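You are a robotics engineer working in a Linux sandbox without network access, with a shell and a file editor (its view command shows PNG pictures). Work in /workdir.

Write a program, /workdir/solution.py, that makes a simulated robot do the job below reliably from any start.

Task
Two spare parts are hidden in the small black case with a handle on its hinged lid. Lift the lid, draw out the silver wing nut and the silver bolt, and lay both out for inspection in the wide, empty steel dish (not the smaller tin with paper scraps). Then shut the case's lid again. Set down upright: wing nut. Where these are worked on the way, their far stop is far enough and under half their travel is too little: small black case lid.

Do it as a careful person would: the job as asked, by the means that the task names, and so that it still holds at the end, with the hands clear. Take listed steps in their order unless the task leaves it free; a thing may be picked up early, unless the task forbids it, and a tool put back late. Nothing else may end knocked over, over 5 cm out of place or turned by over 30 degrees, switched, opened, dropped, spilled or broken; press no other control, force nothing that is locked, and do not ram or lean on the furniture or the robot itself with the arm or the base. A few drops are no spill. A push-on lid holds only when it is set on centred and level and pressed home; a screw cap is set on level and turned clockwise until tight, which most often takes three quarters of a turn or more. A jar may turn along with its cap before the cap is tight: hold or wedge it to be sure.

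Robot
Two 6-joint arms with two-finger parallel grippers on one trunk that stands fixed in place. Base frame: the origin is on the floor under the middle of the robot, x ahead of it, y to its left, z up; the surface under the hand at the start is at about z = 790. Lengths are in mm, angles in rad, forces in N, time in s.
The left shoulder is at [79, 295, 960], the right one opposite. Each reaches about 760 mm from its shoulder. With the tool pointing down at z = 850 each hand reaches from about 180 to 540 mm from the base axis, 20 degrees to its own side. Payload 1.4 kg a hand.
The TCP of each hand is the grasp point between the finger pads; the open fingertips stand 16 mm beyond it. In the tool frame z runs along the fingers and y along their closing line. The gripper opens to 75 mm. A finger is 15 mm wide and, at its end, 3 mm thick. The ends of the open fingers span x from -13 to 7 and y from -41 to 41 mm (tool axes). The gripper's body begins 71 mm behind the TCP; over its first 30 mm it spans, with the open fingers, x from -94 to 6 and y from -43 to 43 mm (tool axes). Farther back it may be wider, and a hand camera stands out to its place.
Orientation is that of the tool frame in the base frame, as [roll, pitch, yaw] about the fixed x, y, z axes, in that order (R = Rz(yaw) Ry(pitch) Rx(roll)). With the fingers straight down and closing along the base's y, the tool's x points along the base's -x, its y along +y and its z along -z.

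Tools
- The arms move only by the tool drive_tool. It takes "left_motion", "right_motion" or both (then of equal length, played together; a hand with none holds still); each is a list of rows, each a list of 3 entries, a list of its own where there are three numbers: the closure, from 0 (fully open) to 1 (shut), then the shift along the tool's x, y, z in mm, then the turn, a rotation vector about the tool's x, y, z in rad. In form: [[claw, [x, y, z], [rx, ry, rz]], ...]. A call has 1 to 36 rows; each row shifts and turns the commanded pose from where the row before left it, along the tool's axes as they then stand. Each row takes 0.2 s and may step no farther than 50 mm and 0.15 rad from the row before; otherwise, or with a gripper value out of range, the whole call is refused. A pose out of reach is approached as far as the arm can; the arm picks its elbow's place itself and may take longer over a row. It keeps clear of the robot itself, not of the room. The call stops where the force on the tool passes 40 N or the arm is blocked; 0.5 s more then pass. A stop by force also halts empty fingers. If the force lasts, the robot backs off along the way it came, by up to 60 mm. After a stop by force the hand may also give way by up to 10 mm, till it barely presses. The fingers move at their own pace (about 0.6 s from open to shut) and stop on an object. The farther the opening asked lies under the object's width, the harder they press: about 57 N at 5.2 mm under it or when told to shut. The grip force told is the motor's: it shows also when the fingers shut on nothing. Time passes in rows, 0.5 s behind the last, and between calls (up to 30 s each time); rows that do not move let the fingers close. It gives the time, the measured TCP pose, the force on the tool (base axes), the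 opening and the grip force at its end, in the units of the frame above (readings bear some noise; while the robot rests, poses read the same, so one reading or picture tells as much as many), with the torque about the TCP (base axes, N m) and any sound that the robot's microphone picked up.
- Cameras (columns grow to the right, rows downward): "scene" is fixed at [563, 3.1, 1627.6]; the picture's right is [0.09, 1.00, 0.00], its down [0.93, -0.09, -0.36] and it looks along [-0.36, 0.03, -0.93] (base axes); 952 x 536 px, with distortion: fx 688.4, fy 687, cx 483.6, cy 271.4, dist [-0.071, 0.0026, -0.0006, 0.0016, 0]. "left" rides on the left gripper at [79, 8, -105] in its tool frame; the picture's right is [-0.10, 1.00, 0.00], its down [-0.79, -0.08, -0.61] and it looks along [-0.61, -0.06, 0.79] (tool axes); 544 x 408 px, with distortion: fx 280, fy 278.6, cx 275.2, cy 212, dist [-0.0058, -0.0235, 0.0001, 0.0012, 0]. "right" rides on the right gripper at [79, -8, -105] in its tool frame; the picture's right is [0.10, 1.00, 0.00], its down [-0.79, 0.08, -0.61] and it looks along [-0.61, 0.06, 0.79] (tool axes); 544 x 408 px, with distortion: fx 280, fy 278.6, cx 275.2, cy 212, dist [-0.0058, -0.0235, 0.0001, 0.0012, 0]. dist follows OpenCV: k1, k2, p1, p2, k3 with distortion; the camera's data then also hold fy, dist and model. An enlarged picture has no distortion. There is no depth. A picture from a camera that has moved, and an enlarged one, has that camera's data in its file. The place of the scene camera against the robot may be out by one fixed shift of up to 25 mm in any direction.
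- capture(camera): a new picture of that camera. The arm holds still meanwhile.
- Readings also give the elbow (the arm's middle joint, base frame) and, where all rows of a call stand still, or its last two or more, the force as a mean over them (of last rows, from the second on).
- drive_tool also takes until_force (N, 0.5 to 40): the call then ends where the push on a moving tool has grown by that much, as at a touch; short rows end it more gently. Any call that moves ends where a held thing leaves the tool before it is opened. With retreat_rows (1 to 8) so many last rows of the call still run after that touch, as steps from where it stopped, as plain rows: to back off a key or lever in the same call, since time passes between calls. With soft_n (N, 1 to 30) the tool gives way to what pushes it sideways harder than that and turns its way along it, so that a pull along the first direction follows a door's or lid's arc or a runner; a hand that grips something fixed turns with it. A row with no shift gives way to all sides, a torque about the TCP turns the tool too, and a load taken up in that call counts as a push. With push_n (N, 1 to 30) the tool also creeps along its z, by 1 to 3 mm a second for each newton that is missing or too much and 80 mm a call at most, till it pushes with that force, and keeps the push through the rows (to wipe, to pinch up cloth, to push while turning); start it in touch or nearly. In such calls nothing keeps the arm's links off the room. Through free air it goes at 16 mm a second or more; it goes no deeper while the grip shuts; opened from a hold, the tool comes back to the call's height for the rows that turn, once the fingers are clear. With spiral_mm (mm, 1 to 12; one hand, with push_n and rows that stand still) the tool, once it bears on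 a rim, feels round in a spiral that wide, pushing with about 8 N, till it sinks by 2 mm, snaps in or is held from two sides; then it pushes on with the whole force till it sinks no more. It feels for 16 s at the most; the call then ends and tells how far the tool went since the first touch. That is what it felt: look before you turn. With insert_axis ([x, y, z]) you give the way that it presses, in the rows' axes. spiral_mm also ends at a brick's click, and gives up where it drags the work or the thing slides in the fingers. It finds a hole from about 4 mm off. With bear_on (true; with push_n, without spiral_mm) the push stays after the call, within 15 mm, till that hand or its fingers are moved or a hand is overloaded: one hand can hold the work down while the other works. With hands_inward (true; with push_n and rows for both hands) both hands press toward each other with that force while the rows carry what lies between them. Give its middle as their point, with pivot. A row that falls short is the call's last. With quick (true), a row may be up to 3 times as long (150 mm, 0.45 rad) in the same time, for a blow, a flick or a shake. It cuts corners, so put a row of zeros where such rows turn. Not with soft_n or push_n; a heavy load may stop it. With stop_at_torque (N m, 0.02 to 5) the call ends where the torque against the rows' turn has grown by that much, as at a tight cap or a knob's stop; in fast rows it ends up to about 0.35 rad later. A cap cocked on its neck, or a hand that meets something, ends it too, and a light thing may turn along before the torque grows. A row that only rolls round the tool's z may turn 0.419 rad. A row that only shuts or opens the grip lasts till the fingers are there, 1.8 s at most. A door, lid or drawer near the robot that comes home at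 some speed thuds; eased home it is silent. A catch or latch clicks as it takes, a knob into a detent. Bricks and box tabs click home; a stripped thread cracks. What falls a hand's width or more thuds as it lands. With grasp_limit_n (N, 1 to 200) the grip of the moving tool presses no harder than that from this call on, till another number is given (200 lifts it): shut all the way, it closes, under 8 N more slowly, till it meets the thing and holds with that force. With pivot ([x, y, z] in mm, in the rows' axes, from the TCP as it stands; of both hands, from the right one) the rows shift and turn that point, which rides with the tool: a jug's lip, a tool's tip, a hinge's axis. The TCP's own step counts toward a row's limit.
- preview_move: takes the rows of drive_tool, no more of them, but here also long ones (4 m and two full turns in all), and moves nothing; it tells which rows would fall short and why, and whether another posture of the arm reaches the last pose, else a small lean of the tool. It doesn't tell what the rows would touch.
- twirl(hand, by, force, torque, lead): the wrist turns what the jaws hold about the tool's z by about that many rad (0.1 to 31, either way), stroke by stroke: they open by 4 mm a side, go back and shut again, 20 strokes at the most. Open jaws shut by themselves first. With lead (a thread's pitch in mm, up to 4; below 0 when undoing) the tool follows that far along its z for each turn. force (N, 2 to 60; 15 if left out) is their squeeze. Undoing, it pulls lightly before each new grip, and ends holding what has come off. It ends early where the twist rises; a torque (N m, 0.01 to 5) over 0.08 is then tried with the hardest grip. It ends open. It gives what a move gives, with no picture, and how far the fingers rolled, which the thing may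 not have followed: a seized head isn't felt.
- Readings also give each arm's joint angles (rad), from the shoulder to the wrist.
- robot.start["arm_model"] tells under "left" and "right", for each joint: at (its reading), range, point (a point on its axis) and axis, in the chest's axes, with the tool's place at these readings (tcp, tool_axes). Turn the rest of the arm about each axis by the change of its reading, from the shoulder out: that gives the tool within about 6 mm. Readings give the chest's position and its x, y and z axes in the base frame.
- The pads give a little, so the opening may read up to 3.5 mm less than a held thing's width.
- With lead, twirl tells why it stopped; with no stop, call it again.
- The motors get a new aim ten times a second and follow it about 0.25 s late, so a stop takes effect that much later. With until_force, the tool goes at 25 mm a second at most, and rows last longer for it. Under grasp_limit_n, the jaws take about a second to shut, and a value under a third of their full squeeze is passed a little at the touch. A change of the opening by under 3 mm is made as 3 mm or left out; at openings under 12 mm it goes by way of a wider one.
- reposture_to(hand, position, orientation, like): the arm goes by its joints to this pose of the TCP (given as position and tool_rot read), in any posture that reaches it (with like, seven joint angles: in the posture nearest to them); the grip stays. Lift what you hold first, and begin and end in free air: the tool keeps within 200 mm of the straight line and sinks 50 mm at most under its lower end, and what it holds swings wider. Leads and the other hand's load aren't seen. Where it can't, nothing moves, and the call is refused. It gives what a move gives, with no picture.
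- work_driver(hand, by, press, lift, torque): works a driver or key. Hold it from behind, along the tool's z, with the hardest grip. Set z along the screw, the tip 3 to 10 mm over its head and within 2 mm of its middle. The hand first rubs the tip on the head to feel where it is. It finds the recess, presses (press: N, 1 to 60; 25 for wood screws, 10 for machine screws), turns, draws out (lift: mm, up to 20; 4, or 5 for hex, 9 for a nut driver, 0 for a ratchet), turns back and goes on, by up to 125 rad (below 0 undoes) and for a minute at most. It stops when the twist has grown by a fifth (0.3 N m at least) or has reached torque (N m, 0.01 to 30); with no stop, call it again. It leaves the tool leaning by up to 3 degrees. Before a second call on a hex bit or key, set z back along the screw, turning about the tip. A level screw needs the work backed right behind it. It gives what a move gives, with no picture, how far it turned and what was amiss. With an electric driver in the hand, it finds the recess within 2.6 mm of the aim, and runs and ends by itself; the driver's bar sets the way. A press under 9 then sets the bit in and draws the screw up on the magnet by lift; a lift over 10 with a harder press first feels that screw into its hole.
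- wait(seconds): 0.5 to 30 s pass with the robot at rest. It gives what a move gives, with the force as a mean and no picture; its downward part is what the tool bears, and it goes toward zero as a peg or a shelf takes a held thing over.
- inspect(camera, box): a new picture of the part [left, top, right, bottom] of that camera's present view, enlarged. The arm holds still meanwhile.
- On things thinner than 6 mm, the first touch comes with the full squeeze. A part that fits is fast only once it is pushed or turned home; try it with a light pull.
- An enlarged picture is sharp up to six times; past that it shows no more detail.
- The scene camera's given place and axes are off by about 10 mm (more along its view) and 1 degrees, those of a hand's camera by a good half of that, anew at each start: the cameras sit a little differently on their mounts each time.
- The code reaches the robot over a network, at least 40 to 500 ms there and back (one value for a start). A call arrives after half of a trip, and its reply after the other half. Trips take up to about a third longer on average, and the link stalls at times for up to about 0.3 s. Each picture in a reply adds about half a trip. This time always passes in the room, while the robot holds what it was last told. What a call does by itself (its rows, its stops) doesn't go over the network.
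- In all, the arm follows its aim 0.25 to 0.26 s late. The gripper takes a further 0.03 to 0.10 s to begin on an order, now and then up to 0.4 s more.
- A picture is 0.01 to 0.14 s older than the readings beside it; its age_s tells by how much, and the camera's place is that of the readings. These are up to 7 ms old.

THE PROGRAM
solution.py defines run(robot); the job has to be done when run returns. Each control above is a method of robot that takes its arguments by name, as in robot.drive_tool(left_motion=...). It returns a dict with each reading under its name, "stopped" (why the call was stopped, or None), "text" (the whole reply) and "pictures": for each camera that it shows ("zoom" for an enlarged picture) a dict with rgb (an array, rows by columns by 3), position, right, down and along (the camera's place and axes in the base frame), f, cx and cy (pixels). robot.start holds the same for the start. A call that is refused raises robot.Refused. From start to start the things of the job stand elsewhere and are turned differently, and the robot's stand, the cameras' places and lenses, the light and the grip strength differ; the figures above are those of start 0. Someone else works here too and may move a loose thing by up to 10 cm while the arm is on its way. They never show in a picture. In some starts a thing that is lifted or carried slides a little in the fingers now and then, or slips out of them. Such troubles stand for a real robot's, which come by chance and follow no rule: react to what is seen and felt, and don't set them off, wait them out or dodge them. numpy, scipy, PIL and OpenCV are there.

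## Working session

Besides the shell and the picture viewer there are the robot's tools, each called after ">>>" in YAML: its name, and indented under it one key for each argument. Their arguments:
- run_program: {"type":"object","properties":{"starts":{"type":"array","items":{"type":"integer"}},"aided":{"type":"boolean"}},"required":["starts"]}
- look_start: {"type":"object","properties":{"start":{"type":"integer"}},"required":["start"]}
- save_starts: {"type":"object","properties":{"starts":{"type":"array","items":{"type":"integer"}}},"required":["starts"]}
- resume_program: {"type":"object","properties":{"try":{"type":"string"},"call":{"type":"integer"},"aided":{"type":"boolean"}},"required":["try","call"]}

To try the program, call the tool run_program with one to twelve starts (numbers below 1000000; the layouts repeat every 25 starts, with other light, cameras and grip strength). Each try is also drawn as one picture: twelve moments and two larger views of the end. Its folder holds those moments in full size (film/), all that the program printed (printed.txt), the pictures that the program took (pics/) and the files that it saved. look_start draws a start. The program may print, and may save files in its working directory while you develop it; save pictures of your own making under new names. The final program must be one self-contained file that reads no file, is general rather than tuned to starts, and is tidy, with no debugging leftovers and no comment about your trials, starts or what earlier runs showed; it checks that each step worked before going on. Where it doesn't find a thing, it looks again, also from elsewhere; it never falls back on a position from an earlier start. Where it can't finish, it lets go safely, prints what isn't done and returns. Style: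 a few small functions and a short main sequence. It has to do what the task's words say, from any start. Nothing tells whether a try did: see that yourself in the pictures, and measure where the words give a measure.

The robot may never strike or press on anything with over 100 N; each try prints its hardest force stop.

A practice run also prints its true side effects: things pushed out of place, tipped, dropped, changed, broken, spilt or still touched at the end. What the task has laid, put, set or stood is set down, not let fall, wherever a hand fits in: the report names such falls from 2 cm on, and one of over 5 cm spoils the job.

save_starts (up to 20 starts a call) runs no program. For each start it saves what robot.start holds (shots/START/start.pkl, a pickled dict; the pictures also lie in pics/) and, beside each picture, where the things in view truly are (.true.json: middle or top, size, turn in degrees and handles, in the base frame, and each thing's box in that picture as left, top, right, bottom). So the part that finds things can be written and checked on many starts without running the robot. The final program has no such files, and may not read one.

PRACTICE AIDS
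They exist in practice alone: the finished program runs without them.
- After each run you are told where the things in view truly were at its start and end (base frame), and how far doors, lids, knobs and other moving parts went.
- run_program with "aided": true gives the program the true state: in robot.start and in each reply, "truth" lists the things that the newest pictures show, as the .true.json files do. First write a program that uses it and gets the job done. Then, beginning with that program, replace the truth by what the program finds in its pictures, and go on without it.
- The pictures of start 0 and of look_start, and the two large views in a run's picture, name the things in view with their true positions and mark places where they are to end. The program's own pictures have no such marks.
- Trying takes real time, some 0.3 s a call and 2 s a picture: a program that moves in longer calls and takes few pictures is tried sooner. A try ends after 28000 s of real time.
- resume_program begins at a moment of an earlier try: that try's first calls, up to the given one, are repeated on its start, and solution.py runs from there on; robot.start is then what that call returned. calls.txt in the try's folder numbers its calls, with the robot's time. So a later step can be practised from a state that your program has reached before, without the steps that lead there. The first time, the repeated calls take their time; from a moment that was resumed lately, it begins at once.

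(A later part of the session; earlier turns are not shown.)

View /workdir/dev/m.png

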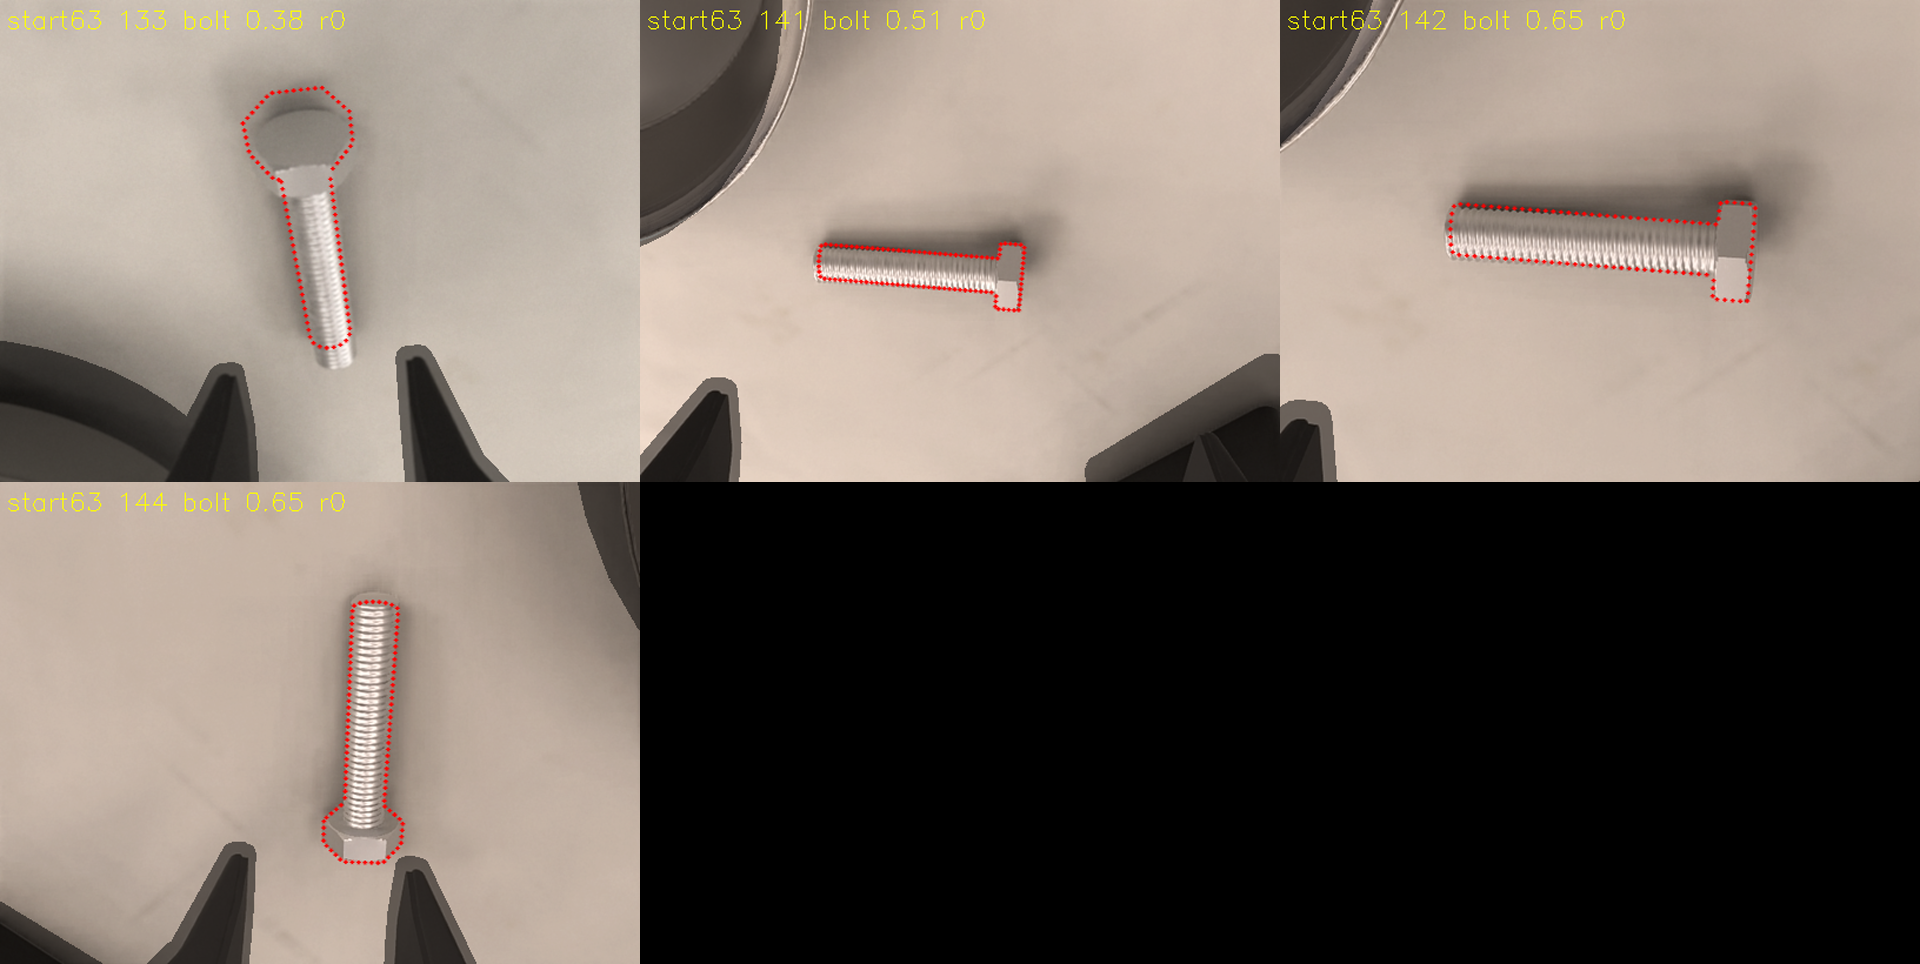

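```bash
cd /workdir && cat dev/build.sh && wc -l src/*.py && cat src/head.py src/motion.py
```

```text
#!/bin/bash
# build.sh [probe]: with no argument the final file; 'spy' the final file with recording
cd /workdir
parts=""; for f in head motion vision fingers arm case dish table parts plan job; do [ -f src/$f.py ] && parts="$parts src/$f.py"; done
python3 - "$1" $parts <<'PY'
import sys
s="\n\n\n".join(open(f).read().strip("\n") for f in sys.argv[2:])+"\n"
if sys.argv[1]: s+=open('dev/hook.py').read()+''.join(open('dev/%s.py'%n).read() for n in sys.argv[1].split(','))
open('solution.py','w').write(s); compile(s,'solution.py','exec'); print(len(s.splitlines()),'lines')
PY
  173 src/arm.py
  117 src/case.py
   68 src/dish.py
   42 src/fingers.py
   13 src/head.py
  512 src/job.py
   72 src/motion.py
  114 src/parts.py
  231 src/plan.py
   30 src/table.py
  170 src/vision.py
 1542 total
from collections import namedtuple
from contextlib import suppress
from functools import lru_cache, partial
from itertools import product

import cv2
import numpy as np
from numpy.linalg import inv
from scipy.ndimage import gaussian_filter1d
from scipy.spatial.transform import Rotation as Rot

TABLE = 790.0
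OPEN = 75.0
# ---------------------------------------------------------------- poses

DOWN = np.diag([-1.0, 1.0, -1.0])


def turn(axis, degrees):
    """Pose that turns about one axis."""
    return pose(rotation=Rot.from_euler(axis, degrees, degrees=True).as_matrix())


def pose(position=(0, 0, 0), rotation=np.eye(3)):
    T = np.eye(4)
    T[:3, :3], T[:3, 3] = rotation, position
    return T


def shift(x=0.0, y=0.0, z=0.0):
    return pose((x, y, z))


def twist(v):
    """Pose from a shift and a rotation vector."""
    return pose(v[:3], Rot.from_rotvec(v[3:6]).as_matrix())


def apply(T, points):
    """Points moved by a pose, or by each of several poses."""
    offset = T[:3, 3] if T.ndim == 2 else T[..., None, :3, 3]
    return np.asarray(points, float) @ np.swapaxes(T[..., :3, :3], -1, -2) + offset


def rotvec(R):
    return cv2.Rodrigues(np.ascontiguousarray(R))[0].ravel()


def heading(T):
    """Degrees by which a frame's x axis is turned about the vertical."""
    return float(np.degrees(np.arctan2(T[1, 0], T[0, 0])))


def apart(A, B):
    """Distance between two poses, with a radian counted as 100 mm."""
    return np.linalg.norm(A[:3, 3] - B[:3, 3]) + 100 * np.linalg.norm(rotvec(A[:3, :3].T @ B[:3, :3]))


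def level(T, z):
    """A frame set upright at a height."""
    return shift(T[0, 3], T[1, 3], z) @ turn("z", heading(T))


def tool_at(position, yaw=0.0, pitch=0.0):
    """Tool pointing down, turned by yaw about z, then leaned by pitch about y."""
    return pose(position) @ turn("y", pitch) @ turn("z", yaw) @ pose(rotation=DOWN)


def above(tool, height):
    """A tool pose raised along the plane of its finger pads."""
    up = np.array([0, 0, 1]) - tool[2, 1] * tool[:3, 1]
    return shift(*height * up / up[2]) @ tool


def between(A, B, step=30.0, angle=0.12):
    """Evenly spaced poses from behind A up to B."""
    way, spin = B[:3, 3] - A[:3, 3], Rot.from_matrix(A[:3, :3].T @ B[:3, :3]).as_rotvec()
    n = int(max(1, np.ceil(np.linalg.norm(way) / step), np.ceil(np.linalg.norm(spin) / angle)))
    return [pose(A[:3, 3] + way * k / n, A[:3, :3] @ Rot.from_rotvec(spin * k / n).as_matrix())
            for k in range(1, n + 1)]


def through(poses, step=30.0):
    """The poses with evenly spaced ones between them."""
    return [poses[0]] + [T for A, B in zip(poses, poses[1:]) for T in between(A, B, step)]
```

```bash
cd /workdir && cat src/job.py
```

```text
# ---------------------------------------------------------------- the job

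PARK = {"left": tool_at((200, 450, 990)), "right": tool_at((200, -450, 990))}
PARTS = NUT, BOLT
FAINT = 0.38  # the least score of a part that is seen where it was expected
PATIENCE = 16  # troubles after which steps are no longer tried over and over


class Lookout:
    """Moves the hands about and keeps the bench up to date with what the cameras show."""

    def __init__(self, robot):
        self.robot, self.bench = robot, Bench()
        self.arms = [Arm(robot, side) for side in PARK]
        self.left, self.load, self.first_edges, self.troubles = self.arms[0], None, None, 0
        self.last_place = {}

    def move(self, arm, goal, opening=None):
        points, part = hand_points(max(arm.asked, opening or 0)), None
        if self.load and self.load.arm is arm:
            part = self.load.part
            points = np.vstack([points, apply(self.load.grasp.held, part.points)])
        known = self.bench.case is not None and self.bench.dish is not None
        arm.go(*(self.bench.route(arm, goal, points, part) if known else [goal]), opening=opening)

    def park(self, but=None):
        for arm in self.arms:
            if arm is not but and np.linalg.norm((arm.aim - PARK[arm.side])[:3, 3]) > 50:
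                self.move(arm, PARK[arm.side])

    def travel(self, arm, goal, opening=None):
        """Move one hand to a pose by a free way, with the other one parked."""
        self.park(but=arm)
        self.move(arm, goal, opening)

    def scene(self):
        return View(self.robot.capture(camera="scene")["pictures"]["scene"])

    def wide_views(self):
        """Pictures of the whole bench, from ever new places."""
        if not self.load:
            self.park()
            yield self.scene()
        for arm, share in product([self.load.arm] if self.load else self.arms, (0.1, 0.9, 0.5)):
            self.travel(arm, arm.facing(np.array([330, share * arm.chain.points[0][1], TABLE + 190])))
            yield self.scene()
            yield arm.look()

    def survey(self):
        """Find the case and the dish afresh."""
        missing = {"dish"} if self.load else {"case", "dish"}
        for view in self.wide_views():
            case, dish = search_case(view), search_dish(view)
            if case:
                self.bench.update("case", level(case.frame, TABLE))
                self.bench.lid = case.lid
                missing.discard("case")
            if dish is not None:
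                self.bench.update("dish", level(dish, TABLE))
                missing.discard("dish")
            if not missing:
                break
        else:
            raise Trouble(f"the {missing.pop()} is not to be seen")
        if not self.load:
            self.park()
            edges = table_edges(view if view.tool is None else self.scene())
            self.first_edges = edges if self.first_edges is None else self.first_edges
            self.bench.free = free_spots(edges, self.bench.case, self.bench.dish)
            for arm in self.arms:
                arm.has_bearings = False

    def adopt(self, arm, holder, frame):
        """Note where a hand sees the case or the dish; its height, and at first its place, set the arm right."""
        way = (getattr(self.bench, holder) - frame)[:3, 3]
        if arm.has_bearings or np.linalg.norm(way[:2]) > 60:
            way[:2] = 0
        arm.rebase(way)
        self.bench.update(holder, shift(*way) @ frame)

    def spot_case(self, arm, least=0.7, **search):
        """Where a hand sees the case; the angle of its lid is noted."""
        fit = read_case(arm.look(), self.bench.case, **search)
        print('  case', arm.side, round(fit.share, 2), round(fit.lid), (fit.frame - self.bench.case)[:3, 3])
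        if fit.share < least:
            raise Trouble("the case is not where it was")
        self.bench.lid = fit.lid
        return fit.frame

    def see_case(self, arm, **search):
        self.adopt(arm, "case", self.spot_case(arm, **search))

    def see_dish(self, arm):
        frame, share = fit_dish(arm.look(), self.bench.dish, 48, 8 if arm.has_bearings else 20)
        print('  dish', arm.side, round(share, 2), (frame - self.bench.dish)[:3, 3])
        if share < 0.72:
            raise Trouble("the dish is not where it was")
        self.adopt(arm, "dish", frame)

    def view_case(self):
        """Look down on the whole case with the left hand, once more if it did not stand as expected."""
        arm = self.left
        for _ in range(3):
            views = [tool_at((0, 25 + 2.2 * lean, 155), -90, -18) @ turn("y", -lean) for lean in (0, 10, 20, 30, 40)]
            view = views[arm.easiest(self.bench.case @ views)]
            self.travel(arm, self.bench.case @ view, OPEN)
            self.see_case(arm, search=48, yaws=(-8, 0, 8))
            if np.linalg.norm((self.bench.case @ view - arm.aim)[:3, 3]) < 20:
                break

    def looking_down(self, arms, point):
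        """An arm and a pose that bring a hand camera over a point, from another side after each trouble."""
        arms = sorted(arms, key=lambda arm: np.linalg.norm(point - arm.chain.points[0]))
        for back, arm, swing in product((0, 50, 110), arms, ((0, 35, -35)[self.troubles % 3], 0)):
            place = np.r_[point[:2] - back * arm.outward(point), TABLE + 135]
            goal = arm.facing(place, 5 + back / 4) @ turn("z", swing)
            if arm.reaches(goal, room=0.08) and self.bench.clearance(apply(goal, hand_points(OPEN))) > 12:
                return arm, goal
        return None

    def view_dish(self, arms=None):
        goal = self.looking_down(arms or self.arms, self.bench.dish[:3, 3])
        if not goal:
            raise Trouble("no hand gets over the dish")
        self.travel(*goal, OPEN)
        self.see_dish(goal[0])
        return goal[0]

    def take_bearings(self, arm):
        if arm is self.left and not arm.has_bearings:
            self.view_case()
        elif not arm.has_bearings:
            self.view_dish([arm])

    def match(self, arm, part, ground, reach, depth=2.0, rest=None):
        """Look closely for a part around the origin of a surface's frame; returns a score and how it lies."""
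        view, holder = arm.zoom(ground[:3, 3] + (0, 0, 8), 0.7 * reach + part.radius + 7), self.bench.holder(ground)
        if holder != "table":
            view.clear = view.clear * view.cover(self.bench.mouth(holder))
        for body in self.bench.bodies(but=part, holders=holder == "table"):
            view.hide(body)
        spot, found, score = find_part(view, part, ground, reach, depth, rest)
        print('  part', part.name, holder, round(reach), rest, round(score, 2), spot[:3, 3], round(heading(spot)), found)
        return score, Lying(spot, found)

    def see_again(self, arm, part, reach, depth=2.0):
        spot, rest = self.bench.parts.pop(part)
        self.last_place[part] = spot
        score, lying = self.match(arm, part, spot, reach, depth, rest)
        if score < FAINT:
            raise Trouble(f"the {part.name} is not where it was")
        self.bench.parts[part] = lying
        return lying.spot

    def search(self, arm, part, grounds, reach, depth=2.0):
        """Look for a part around these places and once more at the best match; tells whether it is there."""
        self.bench.parts.pop(part, None)
        score, lying = max((self.match(arm, part, ground, reach, depth) for ground in grounds), key=lambda m: m[0])
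        if reach > 20 and score > 0.28:
            score, lying = self.match(arm, part, lying.spot, 14, depth)
        if score > part.clear_match:
            self.bench.parts[part], self.last_place[part] = lying, lying.spot
        return part in self.bench.parts

    def last_holder(self, part):
        return self.bench.holder(self.last_place.get(part, self.bench.case))

    def search_holder(self, arm, holder, part=None):
        """Look in the case or the dish for a part and for what was last there; first for the plainer bolt."""
        floor = self.bench.floor(holder)
        grounds, reach = ([floor @ shift(y=y) for y in (-30, 30)], 32) if holder == "case" else ([floor], 54)
        wanted = [each for each in (BOLT, NUT) if each is part or self.last_holder(each) == holder]
        for each in wanted:
            self.bench.parts.pop(each, None)
        for each in wanted:
            if not (self.load and each is self.load.part):
                self.search(arm, each, grounds, reach)

    def changed_places(self):
        """Where the table no longer looks as it did at first."""
        self.park()
        view = self.scene()
        for body in self.bench.bodies():
            view.hide(body, 6)
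        return new_things(self.first_edges, table_edges(view))

    def places_around(self, part):
        """Places on the table all round the one where a part was last, the nearest first."""
        last = self.last_place.get(part, self.bench.case)[:2, 3]
        return [shift(*last + way, TABLE) for way in sorted(product((0, -80, 80), repeat=2), key=np.linalg.norm)]

    def search_table(self, part, places):
        for place in places:
            print('  table place', place[:3, 3])
            view = self.bench.holder(place) == "table" and self.looking_down(self.arms, place[:3, 3])
            if view:
                self.take_bearings(view[0])
                self.travel(*view, OPEN)
                if self.search(view[0], part, [place], 42, 3.0):
                    return


class Job(Lookout):
    """The steps of the job."""

    def __init__(self, robot):
        super().__init__(robot)
        self.set_down, self.lean, self.drift, self.unsure = set(), 0, np.zeros(3), True
        self.mishaps = Trouble, robot.Refused

    # -- the lid

    def on_lid(self, point, angle, pitch, back=0.0):
        tool = tool_at(apply(lid_frame(angle), point), -90, pitch)
        return self.bench.case @ tool @ turn("y", -self.lean) @ shift(z=-back)

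    def at_handle(self, angle, back=3.0):
        """The hand reaches in flat; what the arm reads differently in that posture fades as the lid rises."""
        return shift(*self.drift * max(0, 1 - angle / 55)) @ self.on_lid(HANDLE, angle, -55 + 0.57 * angle, back)

    def over_handle(self, angle):
        """Where the fingers leave the handle of the raised lid without brushing the lid."""
        return self.at_handle(angle, 68) @ shift(y=8) @ turn("x", -12)

    def view_lid(self):
        """Look at the case, choose how far the hand leans along the lid to reach all of its arc, and tell its angle."""
        self.view_case()
        leans, arcs = (15, 22, 30, 8, 0, 38), []
        for self.lean in leans:
            arcs.append([self.at_handle(0, 50), self.at_handle(82), self.over_handle(82), self.on_lid(LID_EDGE, 100, -20, 42)])
        self.lean = leans[self.left.easiest(arcs)]
        return self.bench.lid

    def lead_handle(self, angles, backs=3.0):
        """Lead the handle along its arc between half shut fingers: a pinch would drag the light case along."""
        self.left.go(*[self.at_handle(angle, back) for angle, back in np.broadcast(angles, backs)], step=8)

    def raise_by_handle(self):
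        arm = self.left
        self.travel(arm, self.at_handle(0, 50), 30)
        self.drift = apply(self.spot_case(arm, least=0.8), HANDLE) - apply(self.bench.case, HANDLE)
        if self.bench.lid > 10:
            return
        arm.approach(self.at_handle(0, 20), self.at_handle(0, -4))
        if np.linalg.norm((self.at_handle(0, -4) - arm.tool)[:3, 3]) > 12:
            raise Trouble("the fingers do not get round the handle")
        arm.go(opening=16)
        self.lead_handle(np.linspace(5, 55, 11), np.linspace(-3, 4, 11))
        self.see_case(arm, lids=[range(38, 66, 4)])
        top = next((a for a in range(82, 70, -2) if arm.reaches(self.at_handle(a), self.over_handle(a))), 70)
        self.lead_handle(np.linspace(60, top, 6))
        arm.go(opening=22)
        arm.go(self.at_handle(top, 15), self.over_handle(top), step=12)
        self.bench.lid = top - 5

    def lower_by_handle(self):
        arm, angle = self.left, self.bench.lid
        self.travel(arm, self.over_handle(angle), 26)
        arm.go(self.at_handle(angle, 20), self.at_handle(angle), step=12)
        arm.go(opening=16)
        self.lead_handle(np.r_[np.arange(angle, 22, -5), 19, 17, np.arange(15, -2, -0.5)])
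        arm.go(opening=30)
        arm.go(self.at_handle(0, 50), step=15)
        self.bench.lid = 0

    def swing_by_edge(self, goal):
        """Straddle the raised lid's free edge and lead it to an angle."""
        arm = self.left
        self.travel(arm, self.on_lid(LID_EDGE, self.bench.lid, -20, 42), 46)
        self.see_case(arm)
        angle = self.bench.lid
        if angle < 40:
            return
        lead = shift(y=14 if goal > angle else -16)
        arm.go(self.on_lid(LID_EDGE, angle, -20), step=15)
        arm.go(self.on_lid(LID_EDGE, goal, -20) @ lead, step=8)
        arm.go(self.on_lid(LID_EDGE, goal, -20), self.on_lid(LID_EDGE, goal, -20, 42), step=12)
        self.bench.lid = goal

    def open_lid(self):
        for _ in range(3):
            if self.view_lid() > 95:
                return
            if self.bench.lid < 20:
                self.raise_by_handle()
            self.swing_by_edge(100)
        raise Trouble("the lid does not stay open")

    def shut_lid(self):
        for _ in range(5):
            if self.view_lid() < 5:
                return
            if self.bench.lid > 84:
                self.swing_by_edge(75)
            else:
                self.lower_by_handle()
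        raise Trouble("the lid does not shut")

    # -- the parts

    def locate(self, part):
        """Look for a part in the case, in the dish and on the table, first where it was last."""
        self.set_down.discard(part)
        last = self.last_holder(part)
        for where in sorted(("dish", "table", "case", "around"), key=lambda where: where != last):
            if where == "case" and (last == "case" or self.bench.lid > 20):
                self.open_lid()
                self.search_holder(self.left, where, part)
            if where == "dish":
                self.search_holder(self.view_dish(), where, part)
            if where in ("table", "around"):
                self.search_table(part, self.changed_places() if where == "table" else self.places_around(part))
            if part in self.bench.parts:
                return
        raise Trouble(f"the {part.name} is not to be seen")

    def see_holder(self, arm, holder):
        if holder == "case":
            self.see_case(arm, least=0.55, lids=[[self.bench.lid], [0]])
        if holder == "dish":
            self.see_dish(arm)

    def straddle(self, arm, part, grasp):
        """From just above a part, lower the open fingers to both sides of it until they are seen well placed."""
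        hold, spot = grasp.hold, self.see_again(arm, part, 8)
        for _ in range(4):
            goal, height = spot @ grasp.tool, 0.0
            arm.settle(above(goal, LOW))
            if hold.rise:
                arm.sink(goal, (18, 12, 6, 0))
            else:
                arm.touch_down(goal)
                height = min(apply(inv(spot), arm.fingertips())[:, 2].min(), 12)
            print('  touch', round(height, 1), 'reading', (inv(goal) @ arm.tool)[:3, 3])
            spot = spot @ shift(z=height)
            score, lying = self.match(arm, part, spot, 8 + min(abs(height), 10), 0.7, self.bench.parts[part].rest)
            if score > FAINT:
                spot, self.bench.parts[part] = lying.spot, lying
            along = (inv(spot @ grasp.tool) @ arm.tool)[0, 3]
            across = apply(inv(arm.tool) @ spot, hold.point)[1]
            print('  miss', round(along, 1), round(across, 1))
            if abs(along) < hold.slack and abs(across) < (hold.opening - hold.width) / 2:
                return
            arm.go(above(arm.aim, LOW + 16), step=12)
        raise Trouble(f"the fingers do not get round the {part.name}")

    def pick(self, move):
        arm, part, grasp = move[:3]
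        spot = self.bench.parts[part].spot
        holder = self.bench.holder(spot)
        self.travel(arm, hover(spot @ grasp.tool), grasp.hold.opening)
        self.see_holder(arm, holder)
        goal = self.see_again(arm, part, 24, 3.0) @ grasp.tool
        if self.bench.clearance(apply(goal, hand_points(grasp.hold.opening)), part, holder) < -4:
            raise Trouble(f"the {part.name} has been moved")
        arm.approach(hover(goal), above(goal, LOW + 12), above(goal, LOW))
        self.straddle(arm, part, grasp)
        if not grasp.hold.rise:
            arm.ease()
        arm.go(opening=0)
        print('  grip', arm.opening)
        del self.bench.parts[part]
        if not max(0.4, grasp.hold.width - 4) < arm.opening < grasp.hold.width + 0.6:
            arm.go(opening=grasp.hold.opening)
            raise Trouble(f"the fingers did not shut on the {part.name}")
        self.load = move
        arm.go(above(arm.aim, LOW + 10), hover(arm.aim), step=12)
        print('  lifted', arm.opening)

    def carry(self):
        """Bring the held part over the place where it is to be set down, and note that place."""
        arm, part, grasp, planned = self.load
        for place in (planned, None, None):
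            self.bench.parts.pop(part, None)
            place = (place or self.bench.gain(arm, part, grasp) or self.bench.relay(self.arms, arm, part, grasp)
                     or self.bench.any_place(arm, part, grasp))
            if not place:
                raise Trouble(f"there is no place for the {part.name}")
            self.travel(arm, hover(place.spot @ setting_down(part, grasp, place.rest)))
            self.bench.parts[part] = place
            self.see_holder(arm, self.bench.holder(place.spot))
            if apart(self.bench.parts[part].spot, place.spot) < 25:
                break
            self.search_holder(arm, "dish")

    def place(self):
        arm, part, grasp = self.load[:3]
        self.carry()
        spot, rest = self.bench.parts.pop(part)
        goal = spot @ setting_down(part, grasp, rest)
        arm.approach(above(goal, LOW + 12), above(goal, LOW))
        height = arm.touch_down(goal)
        print('  touched', round(height, 1), (inv(goal) @ arm.tool)[:3, 3], arm.opening)
        if height > 20 or arm.opening < 0.4:
            raise Trouble(f"the {part.name} did not come down on its place")
        self.release()
        if not self.search(arm, part, [spot], 18, 3.0):
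            raise Trouble(f"the {part.name} is not where it was set down")
        self.set_down.add(part)

    def release(self):
        """Ease the push on the part that has been set down, open the fingers and raise them."""
        arm, grasp = self.load.arm, self.load.grasp
        arm.ease()
        arm.go(opening=max(grasp.hold.opening, 27))
        self.last_place[self.load.part], self.load = arm.tool, None
        arm.go(above(arm.aim, LOW), hover(arm.aim), step=12)

    def laid_out(self, part):
        lying = self.bench.parts.get(part)
        return bool(lying) and lying.rest == UPRIGHT and self.bench.holder(lying.spot) == "dish"

    def lay_out(self, part):
        """Bring a part into the dish; one that has fallen in is taken up and set down properly."""
        for _ in range(14):
            if self.load:
                self.place()
            if part not in self.bench.parts:
                self.locate(part)
            if self.laid_out(part) and part in self.set_down:
                return
            if self.bench.holder(self.bench.parts[part].spot) == "case" and self.bench.lid < 95:
                self.open_lid()
            move = self.bench.next_move(self.arms, part)
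            if not move and self.laid_out(part):
                return
            if not move:
                del self.bench.parts[part]
                raise Trouble(f"no hand can take the {part.name} where it lies")
            print('grasp', part.name, move.arm.side, move.grasp.hold.point, np.degrees(Rot.from_matrix(move.grasp.tool[:3, :3]).as_euler('xyz')), move.place.spot[:2, 3], move.place.rest)
            if move.arm.has_bearings:
                self.pick(move)
            else:
                self.take_bearings(move.arm)
        raise Trouble(f"the {part.name} does not get into the dish")

    def review(self):
        """Look once more at what lies in the dish."""
        arm = self.view_dish()
        for part in filter(self.laid_out, PARTS):
            if not self.search(arm, part, [self.bench.parts[part].spot], 14):
                self.search_holder(arm, "dish")

    def fill_dish(self):
        """Lay out both parts, and again whichever is then not seen to lie as it should."""
        for _ in range(3):
            for part in PARTS:
                if not self.persist(self.lay_out, part) and self.load:
                    self.let_go()
            self.persist(self.review)
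            if all(map(self.laid_out, PARTS)) or self.troubles >= PATIENCE:
                return

    # -- when something goes wrong

    def draw_clear(self):
        """Note a lost part and raise the hands out of the case or the dish, or off the lid."""
        self.load = self.load and self.load._replace(place=None)
        if self.load and self.load.arm.opening < 0.4:
            self.last_place[self.load.part] = self.load.arm.tool
            self.bench.parts.pop(self.load.part, None)
            self.load = None
        for arm in self.arms:
            with suppress(*self.mishaps):
                if arm.aim[2, 3] < CARRY:
                    arm.go(hover(arm.aim), step=12)
                elif arm.aim[2, 3] < TABLE + 135 and not self.load:
                    arm.go(arm.aim @ shift(z=-50), opening=max(arm.asked, 26), step=15)

    def let_go(self):
        """Lower a part that is still held until it rests on whatever is under it, and leave it there."""
        arm = self.load.arm
        free = arm.lag()[2, 3]
        with suppress(*self.mishaps):
            while arm.opening > 0.4 and arm.lag()[2, 3] > free - 10 and arm.aim[2, 3] > TABLE - 30:
                arm.go(above(arm.aim, -8))
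        with suppress(*self.mishaps):
            self.release()

    def persist(self, step, *arguments):
        """Do a step; after each trouble look at the bench afresh and try again. Tells whether it got done."""
        for _ in range(8 if self.troubles < PATIENCE else 2):
            try:
                if self.unsure:
                    self.draw_clear()
                    self.survey()
                self.unsure = False
                step(*arguments)
                return True
            except self.mishaps as trouble:
                print(f"Trouble: {trouble}.")
                self.troubles, self.unsure = self.troubles + 1, True
        return False

    def finish(self):
        """Take the hands away and tell what is not done."""
        with suppress(*self.mishaps):
            if self.unsure:
                self.draw_clear()
            self.park()
        undone = [f"the {part.name} is not laid out in the dish" for part in PARTS if not self.laid_out(part)]
        undone += ["the lid is not shut"] * bool(self.bench.lid > 5)
        print("Not done: " + "; ".join(undone) + "." if undone else "Done.")


def run(robot):
    job = Job(robot)
    for _ in range(2):  # the second round only looks, unless something is amiss
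        job.fill_dish()
        if job.bench.lid > 5:
            job.persist(job.shut_lid)
    job.finish()
```

```bash
cd /workdir && cat src/arm.py src/plan.py
```

```text
# ---------------------------------------------------------------- arms

class Trouble(Exception):
    """A step did not work out."""


class Chain:
    """Kinematics of one arm, to keep every command inside the joints' ranges."""

    def __init__(self, start, side):
        model = start["arm_model"][side]
        chest = pose(start["chest position"], np.array(start["chest axes"]).T)
        used = [i for i, (low, high) in enumerate(model["range"]) if high > low]
        axes = np.array(model["axis"])[used] @ chest[:3, :3].T
        self.axes = axes / np.linalg.norm(axes, axis=1)[:, None]
        self.points = apply(chest, model["point"])[used]
        self.zero = np.array(model["at"])[used]
        self.low, self.high = np.array(model["range"])[used].T
        self.tool = chest @ pose(model["tcp"], Rot.from_matrix(np.array(model["tool_axes"]).T).as_matrix())

    def forward(self, q):
        """Tool poses and Jacobians for rows of joint angles."""
        T, axes, points = np.tile(np.eye(4), (len(q), 1, 1)), [], []
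        for axis, point, angles in zip(self.axes, self.points, (q - self.zero).T):
            axes.append(T[:, :3, :3] @ axis)
            points.append(T[:, :3, :3] @ point + T[:, :3, 3])
            R = Rot.from_rotvec(np.outer(angles, axis)).as_matrix()
            T[:, :3, 3] = points[-1] - T[:, :3, :3] @ R @ point
            T[:, :3, :3] = T[:, :3, :3] @ R
        T, axes = T @ self.tool, np.stack(axes, 1)
        return T, np.concatenate([np.cross(axes, T[:, None, :3, 3] - np.stack(points, 1)), 200 * axes], 2)

    def room(self, goals, bent=False):
        """For each pose, the angle left to the nearest joint stop; negative where it is out of reach.

        With `bent`, an elbow near full stretch counts as being near a stop.
        """
        goals = np.reshape(goals, (-1, 4, 4))
        q = np.tile(self.zero, (len(goals), 1))
        for _ in range(16):
            T, J = self.forward(q)
            spin = Rot.from_matrix(goals[:, :3, :3] @ T[:, :3, :3].transpose(0, 2, 1)).as_rotvec()
            miss = np.c_[goals[:, :3, 3] - T[:, :3, 3], 200 * spin]
            step = np.linalg.solve(J @ J.transpose(0, 2, 1) + 25 * np.eye(6), J @ miss[..., None])[..., 0]
            q += step / np.maximum(1, 2 * np.abs(step).max(axis=1, keepdims=True))
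        room = np.minimum(q - self.low, self.high - q).min(axis=1)
        if bent:
            room = np.minimum(room, 0.4 * (q[:, 2] - 0.55))
        return np.where(np.linalg.norm(miss, axis=1) < 1, room, -1.0)


class Arm:
    """One arm with its hand and hand camera."""

    def __init__(self, robot, side):
        self.robot, self.side, self.chain = robot, side, Chain(robot.start, side)
        self.offset, self.has_bearings = np.zeros(3), False
        self.note(robot.start)
        self.aim, self.asked = self.tool, OPEN
        self.calibrate(robot.start["pictures"][side])

    def note(self, reply):
        rotation = Rot.from_euler("xyz", reply[self.side + "_tool_rot"]).as_matrix()
        self.tool = pose(reply[self.side + "_position"] + self.offset, rotation)
        self.opening = reply[self.side + "_opening"]

    def rebase(self, way):
        """Correct the arm's idea of where it is by a shift."""
        self.offset, self.has_bearings = self.offset + way, True
        self.tool, self.aim, self.chain.tool = (shift(*way) @ T for T in (self.tool, self.aim, self.chain.tool))
        self.chain.points += way

    def calibrate(self, picture):
        self.lens = View(picture)
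        self.lens.tool = self.tool
        self.mount, share = fit_mount(self.lens, self.opening)
        return share

    def outward(self, point):
        """Level direction from the shoulder to a point."""
        way = point[:2] - self.chain.points[0][:2]
        return way / np.linalg.norm(way)

    def facing(self, point, lean=15.0):
        """Tool at a point with its wrist straight, leaning outward."""
        x, y = self.outward(point)
        return pose(point) @ turn("z", np.degrees(np.arctan2(y, x))) @ tool_at((0, 0, 0), 0, -lean)

    def reaches(self, *poses, room=0.04):
        return self.chain.room(poses).min() > room

    def easiest(self, choices):
        """Which of several poses, or lists of poses, is the first that the arm reaches with ease, else the best."""
        return int(np.argmax([min(self.chain.room(poses, bent=True).min(), 0.12) for poses in choices]))

    def go(self, *poses, opening=None, step=35.0):
        """Move through these poses, by at most `step` mm a row."""
        path = through([self.aim, *(poses or [self.aim])], step)
        if poses and not self.reaches(*path[1:], room=min(0.01, self.chain.room(self.aim)[0] - 0.01)):
            raise Trouble(f"the {self.side} arm does not reach {path[-1][:3, 3].round()}")
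        self.asked = self.asked if opening is None else opening
        steps = [inv(A) @ B for A, B in zip(path, path[1:])]
        rows = [[1 - self.asked / OPEN, D[:3, 3].tolist(), rotvec(D[:3, :3]).tolist()] for D in steps]
        for first in range(0, len(rows), 36):
            reply = self.robot.drive_tool(**{self.side + "_motion": rows[first:first + 36]})
            self.note(reply)
            if reply["stopped"]:
                self.aim = self.tool
                raise Trouble(f"the {self.side} arm was stopped: {reply['stopped']}")
        self.aim = path[-1]

    def lag(self):
        """The shift that makes up for how far the tool trails its command."""
        return shift(*(self.aim[:3, 3] - self.tool[:3, 3]))

    def approach(self, *poses):
        """Go through poses that lie in a line, each time making up for the lag on the way so far."""
        self.go(poses[0], step=20)
        for T in poses[1:]:
            self.go(self.lag() @ T, step=12)

    def settle(self, goal, within=1.0):
        """Bring the tool's reading to a pose, but for its height, against the joints' friction."""
        for _ in range(5):
            self.go(self.lag() @ goal, step=12)
            miss = self.tool[:3, 3] - goal[:3, 3]
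            if np.linalg.norm(miss * (1, 1, 0.3)) < within:
                return

    def sink(self, goal, heights):
        for height in heights:
            self.go(self.lag() @ above(goal, height), step=12)

    def touch_down(self, goal):
        """Lower the tool from just above a pose until it stops following; returns how far above the pose that is.

        The joints stick for a few mm in free air too, so the tool has to trail farther than it did there.
        """
        free, reached = self.lag()[2, 3], [np.inf] * 2
        for height in np.r_[18, 12:-31:-2.5]:
            lag = self.lag()
            lag[2, 3] = free = min(free, lag[2, 3]) if height > 9 else free
            self.go(lag @ above(goal, height))
            reached.append(self.tool[2, 3] - goal[2, 3])
            if reached[-3] - reached[-1] < 1.5 and self.lag()[2, 3] < free - 2.5:
                return reached[-1]
        raise Trouble("the hand felt no surface under it")

    def ease(self):
        """Take the push off a surface that has been touched; the joints' friction keeps the tool where it is."""
        self.go(above(self.aim, -self.lag()[2, 3] - 1))

    def fingertips(self):
        return apply(self.tool, np.vstack([finger(self.opening, side, FINGER[2:6]) for side in (-1, 1)]))

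    def view(self, picture):
        view = View(picture)
        view.tool, view.camera = self.tool, self.tool @ self.mount
        hide_hand(view, self.opening)
        return view

    def look(self):
        return self.view(self.robot.capture(camera=self.side)["pictures"][self.side])

    def zoom(self, point, half):
        """An enlarged picture that reaches this many mm around a point."""
        self.lens.camera = self.tool @ self.mount
        (u, v), pixels = self.lens.project(point), max(36.0, half * self.lens.scale(point))
        rows, columns = self.lens.grey.shape
        pixels = min(pixels, rows / 2)
        u, v = np.clip(u, pixels * 4 / 3, columns - pixels * 4 / 3), np.clip(v, pixels, rows - pixels)
        box = [int(u - pixels * 4 / 3), int(v - pixels), int(u + pixels * 4 / 3), int(v + pixels)]
        return self.view(self.robot.inspect(camera=self.side, box=box)["pictures"]["zoom"])
# ---------------------------------------------------------------- what is known, and planning with it

CARRY = TABLE + 64.0  # fingertips at this height pass over the walls of case and dish
LOW = 25.0  # and at this height above their grip they pass over a part
LEANS = (-32, -22, -5, 5, 15, 25, 32)  # degrees; the camera's side of the hand sinks as they grow
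MOST_LEAN, MOST_TILT = 41, 26  # of the hand over a floor, and of a nut that is to settle upright
Lying = namedtuple("Lying", "spot rest")
Grasp = namedtuple("Grasp", "tool held hold")
Move = namedtuple("Move", "arm part grasp place")


def hand_points(opening):
    """Points all over fingers, gripper body and hand camera, in the tool frame."""
    points = [block(np.linspace(-94, 6, 9), np.linspace(-45, 45, 7), (-71, -100, -130)),
              block((60, 82, 104), (-22, 0, 22), (-90, -112, -134))]
    for z in np.arange(TIP, -70, -6.0):
        back = np.interp(-z, [-16, -12.5, 24.5, 60], [-3.5, -8.5, -40.7, -70])
        outer = opening / 2 + np.interp(-z, [-16, 12.5, 44.5, 71], [2.5, 7.8, 21, 30])
        points.append(block(np.linspace(back, 6.5, int(3 - back / 8)), (-outer, outer), [z]))
    return np.vstack(points)


def hover(tool):
    """The pose above, with the fingertips at carrying height."""
    low = above(tool, LOW)
    return shift(z=CARRY - apply(low, (0, 0, TIP))[2]) @ low


def gripping(hold, yaw, lean, roll=0, aside=0):
    """A leaning tool with the middle of its pads at a hold, in the frame of the part's spot."""
    tool = turn("z", yaw) @ turn("x", roll) @ tool_at((0, 0, 0), 0, -lean)
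    tool = shift(z=hold.rise - apply(tool, FINGER[3:6] * (1, 0, 1))[:, 2].min()) @ tool
    middle = apply(tool, (-1, 0, 0))
    middle += tool[:3, 2] * (hold.point[2] - middle[2]) / tool[2, 2]
    return shift(*hold.point[:2]) @ turn("z", hold.yaw) @ shift(-middle[0], aside - middle[1]) @ tool


@lru_cache(maxsize=None)
def grasp_choices(part, hold):
    """Ways to take a part by one of its holds, each with a cost."""
    choices, rolls = [], (0, -4, 4, -8, 8, -14, 14) if hold.opening < 40 else [0]
    for yaw, lean in product((0, 180), LEANS):
        held = inv(gripping(hold, yaw, lean)) @ part.rests[hold.rest]
        for roll, aside in product(rolls, (0, -3, 3, -5.5, 5.5)):
            cost = hold.cost + ((lean - 8) / 20) ** 2 + abs(roll) / 30 + (aside / 5.5) ** 2
            choices.append((Grasp(gripping(hold, yaw, lean, roll, aside), held, hold), cost))
    return choices


def setting_down(part, grasp, rest):
    """The tool in the frame of the spot where it lets a part go, or None if it cannot lean that far."""
    tool = part.rests[rest] @ inv(grasp.held)
    lean = np.degrees(np.arctan2(-tool[2, 0], -tool[2, 2]))
    tilt = np.clip(lean, LEANS[0], MOST_LEAN) - lean
    if abs(tilt) > MOST_TILT or abs(tool[2, 1]) > 0.3:
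        return None
    tool = pose(rotation=Rot.from_rotvec(np.radians(-tilt) * tool[:3, 1]).as_matrix()) @ tool
    return shift(z=-apply(tool @ grasp.held, part.points)[:, 2].min()) @ tool


def gap_to_box(points, middle, half):
    beyond = np.abs(points - middle) - half
    return np.linalg.norm(np.maximum(beyond, 0), axis=-1) + np.minimum(beyond.max(axis=-1), 0)


class Bench:
    """Where the case, its lid, the dish, the parts and free places on the table were last seen."""

    def __init__(self):
        self.case, self.lid, self.dish, self.parts, self.free = None, 0.0, None, {}, []

    def beside_case(self, points):
        return gap_to_box(apply(inv(self.case), points)[..., :2], 0, (38.5, 68.5))

    def from_dish_middle(self, points):
        return np.linalg.norm(apply(inv(self.dish), points)[..., :2], axis=-1)

    def holder(self, spot):
        """What a thing at this spot lies in or on."""
        if self.beside_case(spot[:3, 3]) < 0:
            return "case"
        return "dish" if self.from_dish_middle(spot[:3, 3]) < FLOOR_RADIUS + 3 else "table"

    def floor(self, holder):
        return self.case @ shift(z=CASE_FLOOR) if holder == "case" else self.dish @ shift(z=DISH_FLOOR)

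    def mouth(self, holder):
        """The rim through which the floor of the case or the dish is seen."""
        if holder == "case":
            return apply(self.case, block((-37.5, 37.5), (-67.5, 67.5), [35]))
        return apply(self.dish, circle(RIM_RADIUS - 3, RIM_HEIGHT))

    def bodies(self, but=None, holders=True):
        """Convex bodies of all parts but one and, if asked for, of case and dish."""
        bodies = [apply(spot @ part.rests[rest], body) for part, (spot, rest) in self.parts.items()
                  for body in part.bodies if part is not but]
        if holders:
            bodies += [apply(self.case @ lid_frame(self.lid), body) for body in [LID] + BARS]
            bodies += [apply(self.case, BASE), apply(self.dish, DISH)]
        return bodies

    def update(self, holder, frame):
        """Note a new pose of the case or the dish; what lies in it goes along."""
        for part, (spot, rest) in self.parts.items():
            if self.holder(spot) == holder:
                self.parts[part] = Lying(frame @ inv(getattr(self, holder)) @ spot, rest)
        setattr(self, holder, frame)

    def clearance(self, points, but=None, holder=None):
        """Least distance of each set of points from case, lid, dish and all parts but one.

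        With a holder named, the points have to keep to its side of the walls.
        """
        in_lid = apply(inv(self.case @ lid_frame(self.lid)), points)
        case_z, dish_z = (apply(inv(frame), points)[..., 2] for frame in (self.case, self.dish))
        wall = np.interp(dish_z, [DISH_FLOOR, RIM_HEIGHT], [FLOOR_RADIUS + 2, RIM_RADIUS - 2])
        outside = {"case": self.beside_case(points), "dish": self.from_dish_middle(points) - wall}
        from_case, from_dish = (np.abs(gap) if not holder else -gap if name == holder else gap
                                for name, gap in outside.items())
        gaps = [np.maximum(from_case - 1.5, case_z - 36), np.maximum(from_dish - 3, dish_z - RIM_HEIGHT - 1),
                gap_to_box(in_lid, (0, 0, 42), (41, 71, 6)), gap_to_box(in_lid, (0, 0, 64), (4, 40, 18))]
        for part, (spot, rest) in self.parts.items():
            if part is not but:
                local = apply(inv(spot @ part.rests[rest]), points)
                gaps += [gap_to_box(local, (body.min(0) + body.max(0)) / 2, np.ptp(body, axis=0) / 2)
                         for body in part.bodies]
        return np.min(gaps, axis=(0, -1))

    def route(self, arm, goal, points, but=None):
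        """A way to a pose that the arm can follow and on which these points touch nothing."""
        ends = np.array([arm.aim, goal])
        need = min(10, self.clearance(apply(ends, points), but).min() - 1)
        middle = ends[:, :3, 3].mean(0)
        neutral = arm.facing(middle)
        for height, back, turning in product((0, 110, 170, 220), (0, 50, 110), (False, True)):
            via = [shift(*-back * arm.outward(T[:3, 3]), max(0, TABLE + height - T[2, 3])) @ T for T in ends]
            if turning:
                via.insert(1, shift(*(via[0] + via[1])[:3, 3] / 2 - middle) @ neutral)
            way = np.array(through([arm.aim] + via + [goal], 12))
            if arm.reaches(*way[2:]) and self.clearance(apply(way, points), but).min() > need:
                return [T for T, before in zip(via + [goal], [arm.aim] + via) if apart(T, before) > 0.1] or [goal]
        raise Trouble(f"there is no free way for the {arm.side} arm to {goal[:3, 3].round()}")

    def comfort(self, arm, tools, opening, part, holder, least):
        """How much room the arm has at each tool pose and above it; minus infinity where it has too little."""
        gaps = self.clearance(apply(tools, hand_points(opening)), part, holder)
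        comfort, good = np.full(len(tools), -np.inf), gaps > least
        if good.any():
            room = arm.chain.room(tools[good], bent=True)
            hovers = [hover(T) for T in tools[good][room > 0.08]]
            room[room > 0.08] = np.minimum(room[room > 0.08], arm.chain.room(hovers, bent=True) if hovers else 0)
            merit = np.minimum(np.where(gaps < 1, 2 * gaps - 4, gaps / 3 - 0.3)[good], np.minimum(room / 0.08 - 1, 2))
            comfort[good] = np.where(room > 0.08, merit, -np.inf)
        return comfort

    def places(self, arm, part, grasp, holder, rest):
        """Places in the dish or on the table where the arm can set a part down, the best first."""
        tool = setting_down(part, grasp, rest)
        if holder == "dish":
            spots = [self.floor("dish") @ shift(x, y) for x, y in product(range(-33, 34, 11), repeat=2)
                     if 20 < np.hypot(x, y) < 35]
        else:
            spots = [T for T in (shift(x, y, TABLE) for x, y in self.free) if self.holder(T) == "table"]
        if tool is None or not spots:
            return []
        spots = np.array([spot @ turn("z", yaw) for spot, yaw in product(spots, range(0, 360, 20))])
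        room = self.clearance(apply(spots @ part.rests[rest], part.points), part)
        good = room > (12 if holder == "dish" else 24)
        spots, room, tools = spots[good], room[good], spots[good] @ tool
        if not good.any():
            return []
        comfort = self.comfort(arm, tools, max(grasp.hold.opening, 27), part, holder, 3)
        turning = np.array([np.linalg.norm(rotvec(T[:3, :3] @ arm.facing(T[:3, 3])[:3, :3].T)) for T in tools])
        cost = 0.3 * turning + self.from_dish_middle(spots[:, :3, 3]) / 300 - comfort - np.minimum(room, 45) / 30
        return [Lying(spots[i], rest) for i in np.argsort(cost) if np.isfinite(cost[i])]

    def hidden(self, points, eyes):
        """For each place of a camera, the share of these points that lie behind the wall of the case."""
        points, eyes = apply(inv(self.case), points)[None], apply(inv(self.case), eyes)[:, None]
        crossing = points + (eyes - points) * (36 - points[..., 2:]) / (eyes - points)[..., 2:]
        return ((np.abs(crossing[..., :2]) > (37, 67)).any(-1) & (np.abs(points[..., :2]) < (38, 68)).all(-1)).mean(-1)

    def grasps(self, arms, part, lying):
        """Arms and grasps that can take a part from where it lies, the easiest of each kind, with their costs."""
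        best = {}
        for arm, hold in product(arms, part.holds[lying.rest]):
            grasps, costs = zip(*grasp_choices(part, hold))
            tools = np.array([lying.spot @ grasp.tool for grasp in grasps])
            hidden = self.hidden(apply(lying.spot @ part.rests[lying.rest], part.points),
                                 (tools @ arm.mount)[:, :3, 3] + (0, 0, LOW))
            comfort = self.comfort(arm, tools, hold.opening, part, self.holder(lying.spot), -2)
            for cost, grasp in zip(costs + 1.5 * hidden - comfort, grasps):
                kind = arm, grasp.held.tobytes()
                if cost < best.get(kind, [np.inf])[0]:
                    best[kind] = cost, arm, grasp
        return sorted(best.values(), key=lambda option: option[0])

    def gain(self, arm, part, grasp):
        """A place that brings a held part on: upright in the dish, or upright at least."""
        holders = ["dish"] if grasp.hold.rest == UPRIGHT else ["dish", "table"]
        return next((place for holder in holders for place in self.places(arm, part, grasp, holder, UPRIGHT)), None)

    def relay(self, arms, arm, part, grasp):
        """A place on the table from which a new grasp brings a held part on, even if it lands a little askew."""
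        tried = []
        for place in self.places(arm, part, grasp, "table", grasp.hold.rest):
            if len(tried) < 14 and all(apart(place.spot, spot) > 75 for spot in tried):
                tried.append(place.spot)
                askew = (place._replace(spot=place.spot @ turn("z", yaw)) for yaw in (-10, 10))
                if all(self.direct_move(self.grasps(arms, part, lying), part) for lying in askew):
                    return place
        return None

    def any_place(self, arm, part, grasp):
        return next(iter(self.places(arm, part, grasp, "table", grasp.hold.rest)), None)

    def direct_move(self, options, part):
        for cost, arm, grasp in options:
            place = cost < options[0][0] + (1.5 if grasp.hold.rest == UPRIGHT else 5) and self.gain(arm, part, grasp)
            if place:
                return Move(arm, part, grasp, place)
        return None

    def next_move(self, arms, part):
        """A move that brings a part on, at once or by way of the table; None if there is none."""
        options, kinds = self.grasps(arms, part, self.parts[part]), {}
        for _, arm, grasp in options:
            kinds.setdefault((arm, grasp.hold, grasp.held[:3, 1].round().astype(int).tobytes()), (arm, grasp))
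        relays = (Move(arm, part, grasp, find(arm, part, grasp))
                  for find in (partial(self.relay, arms), self.any_place) for arm, grasp in kinds.values())
        return self.direct_move(options, part) or next((move for move in relays if move.place), None)
```

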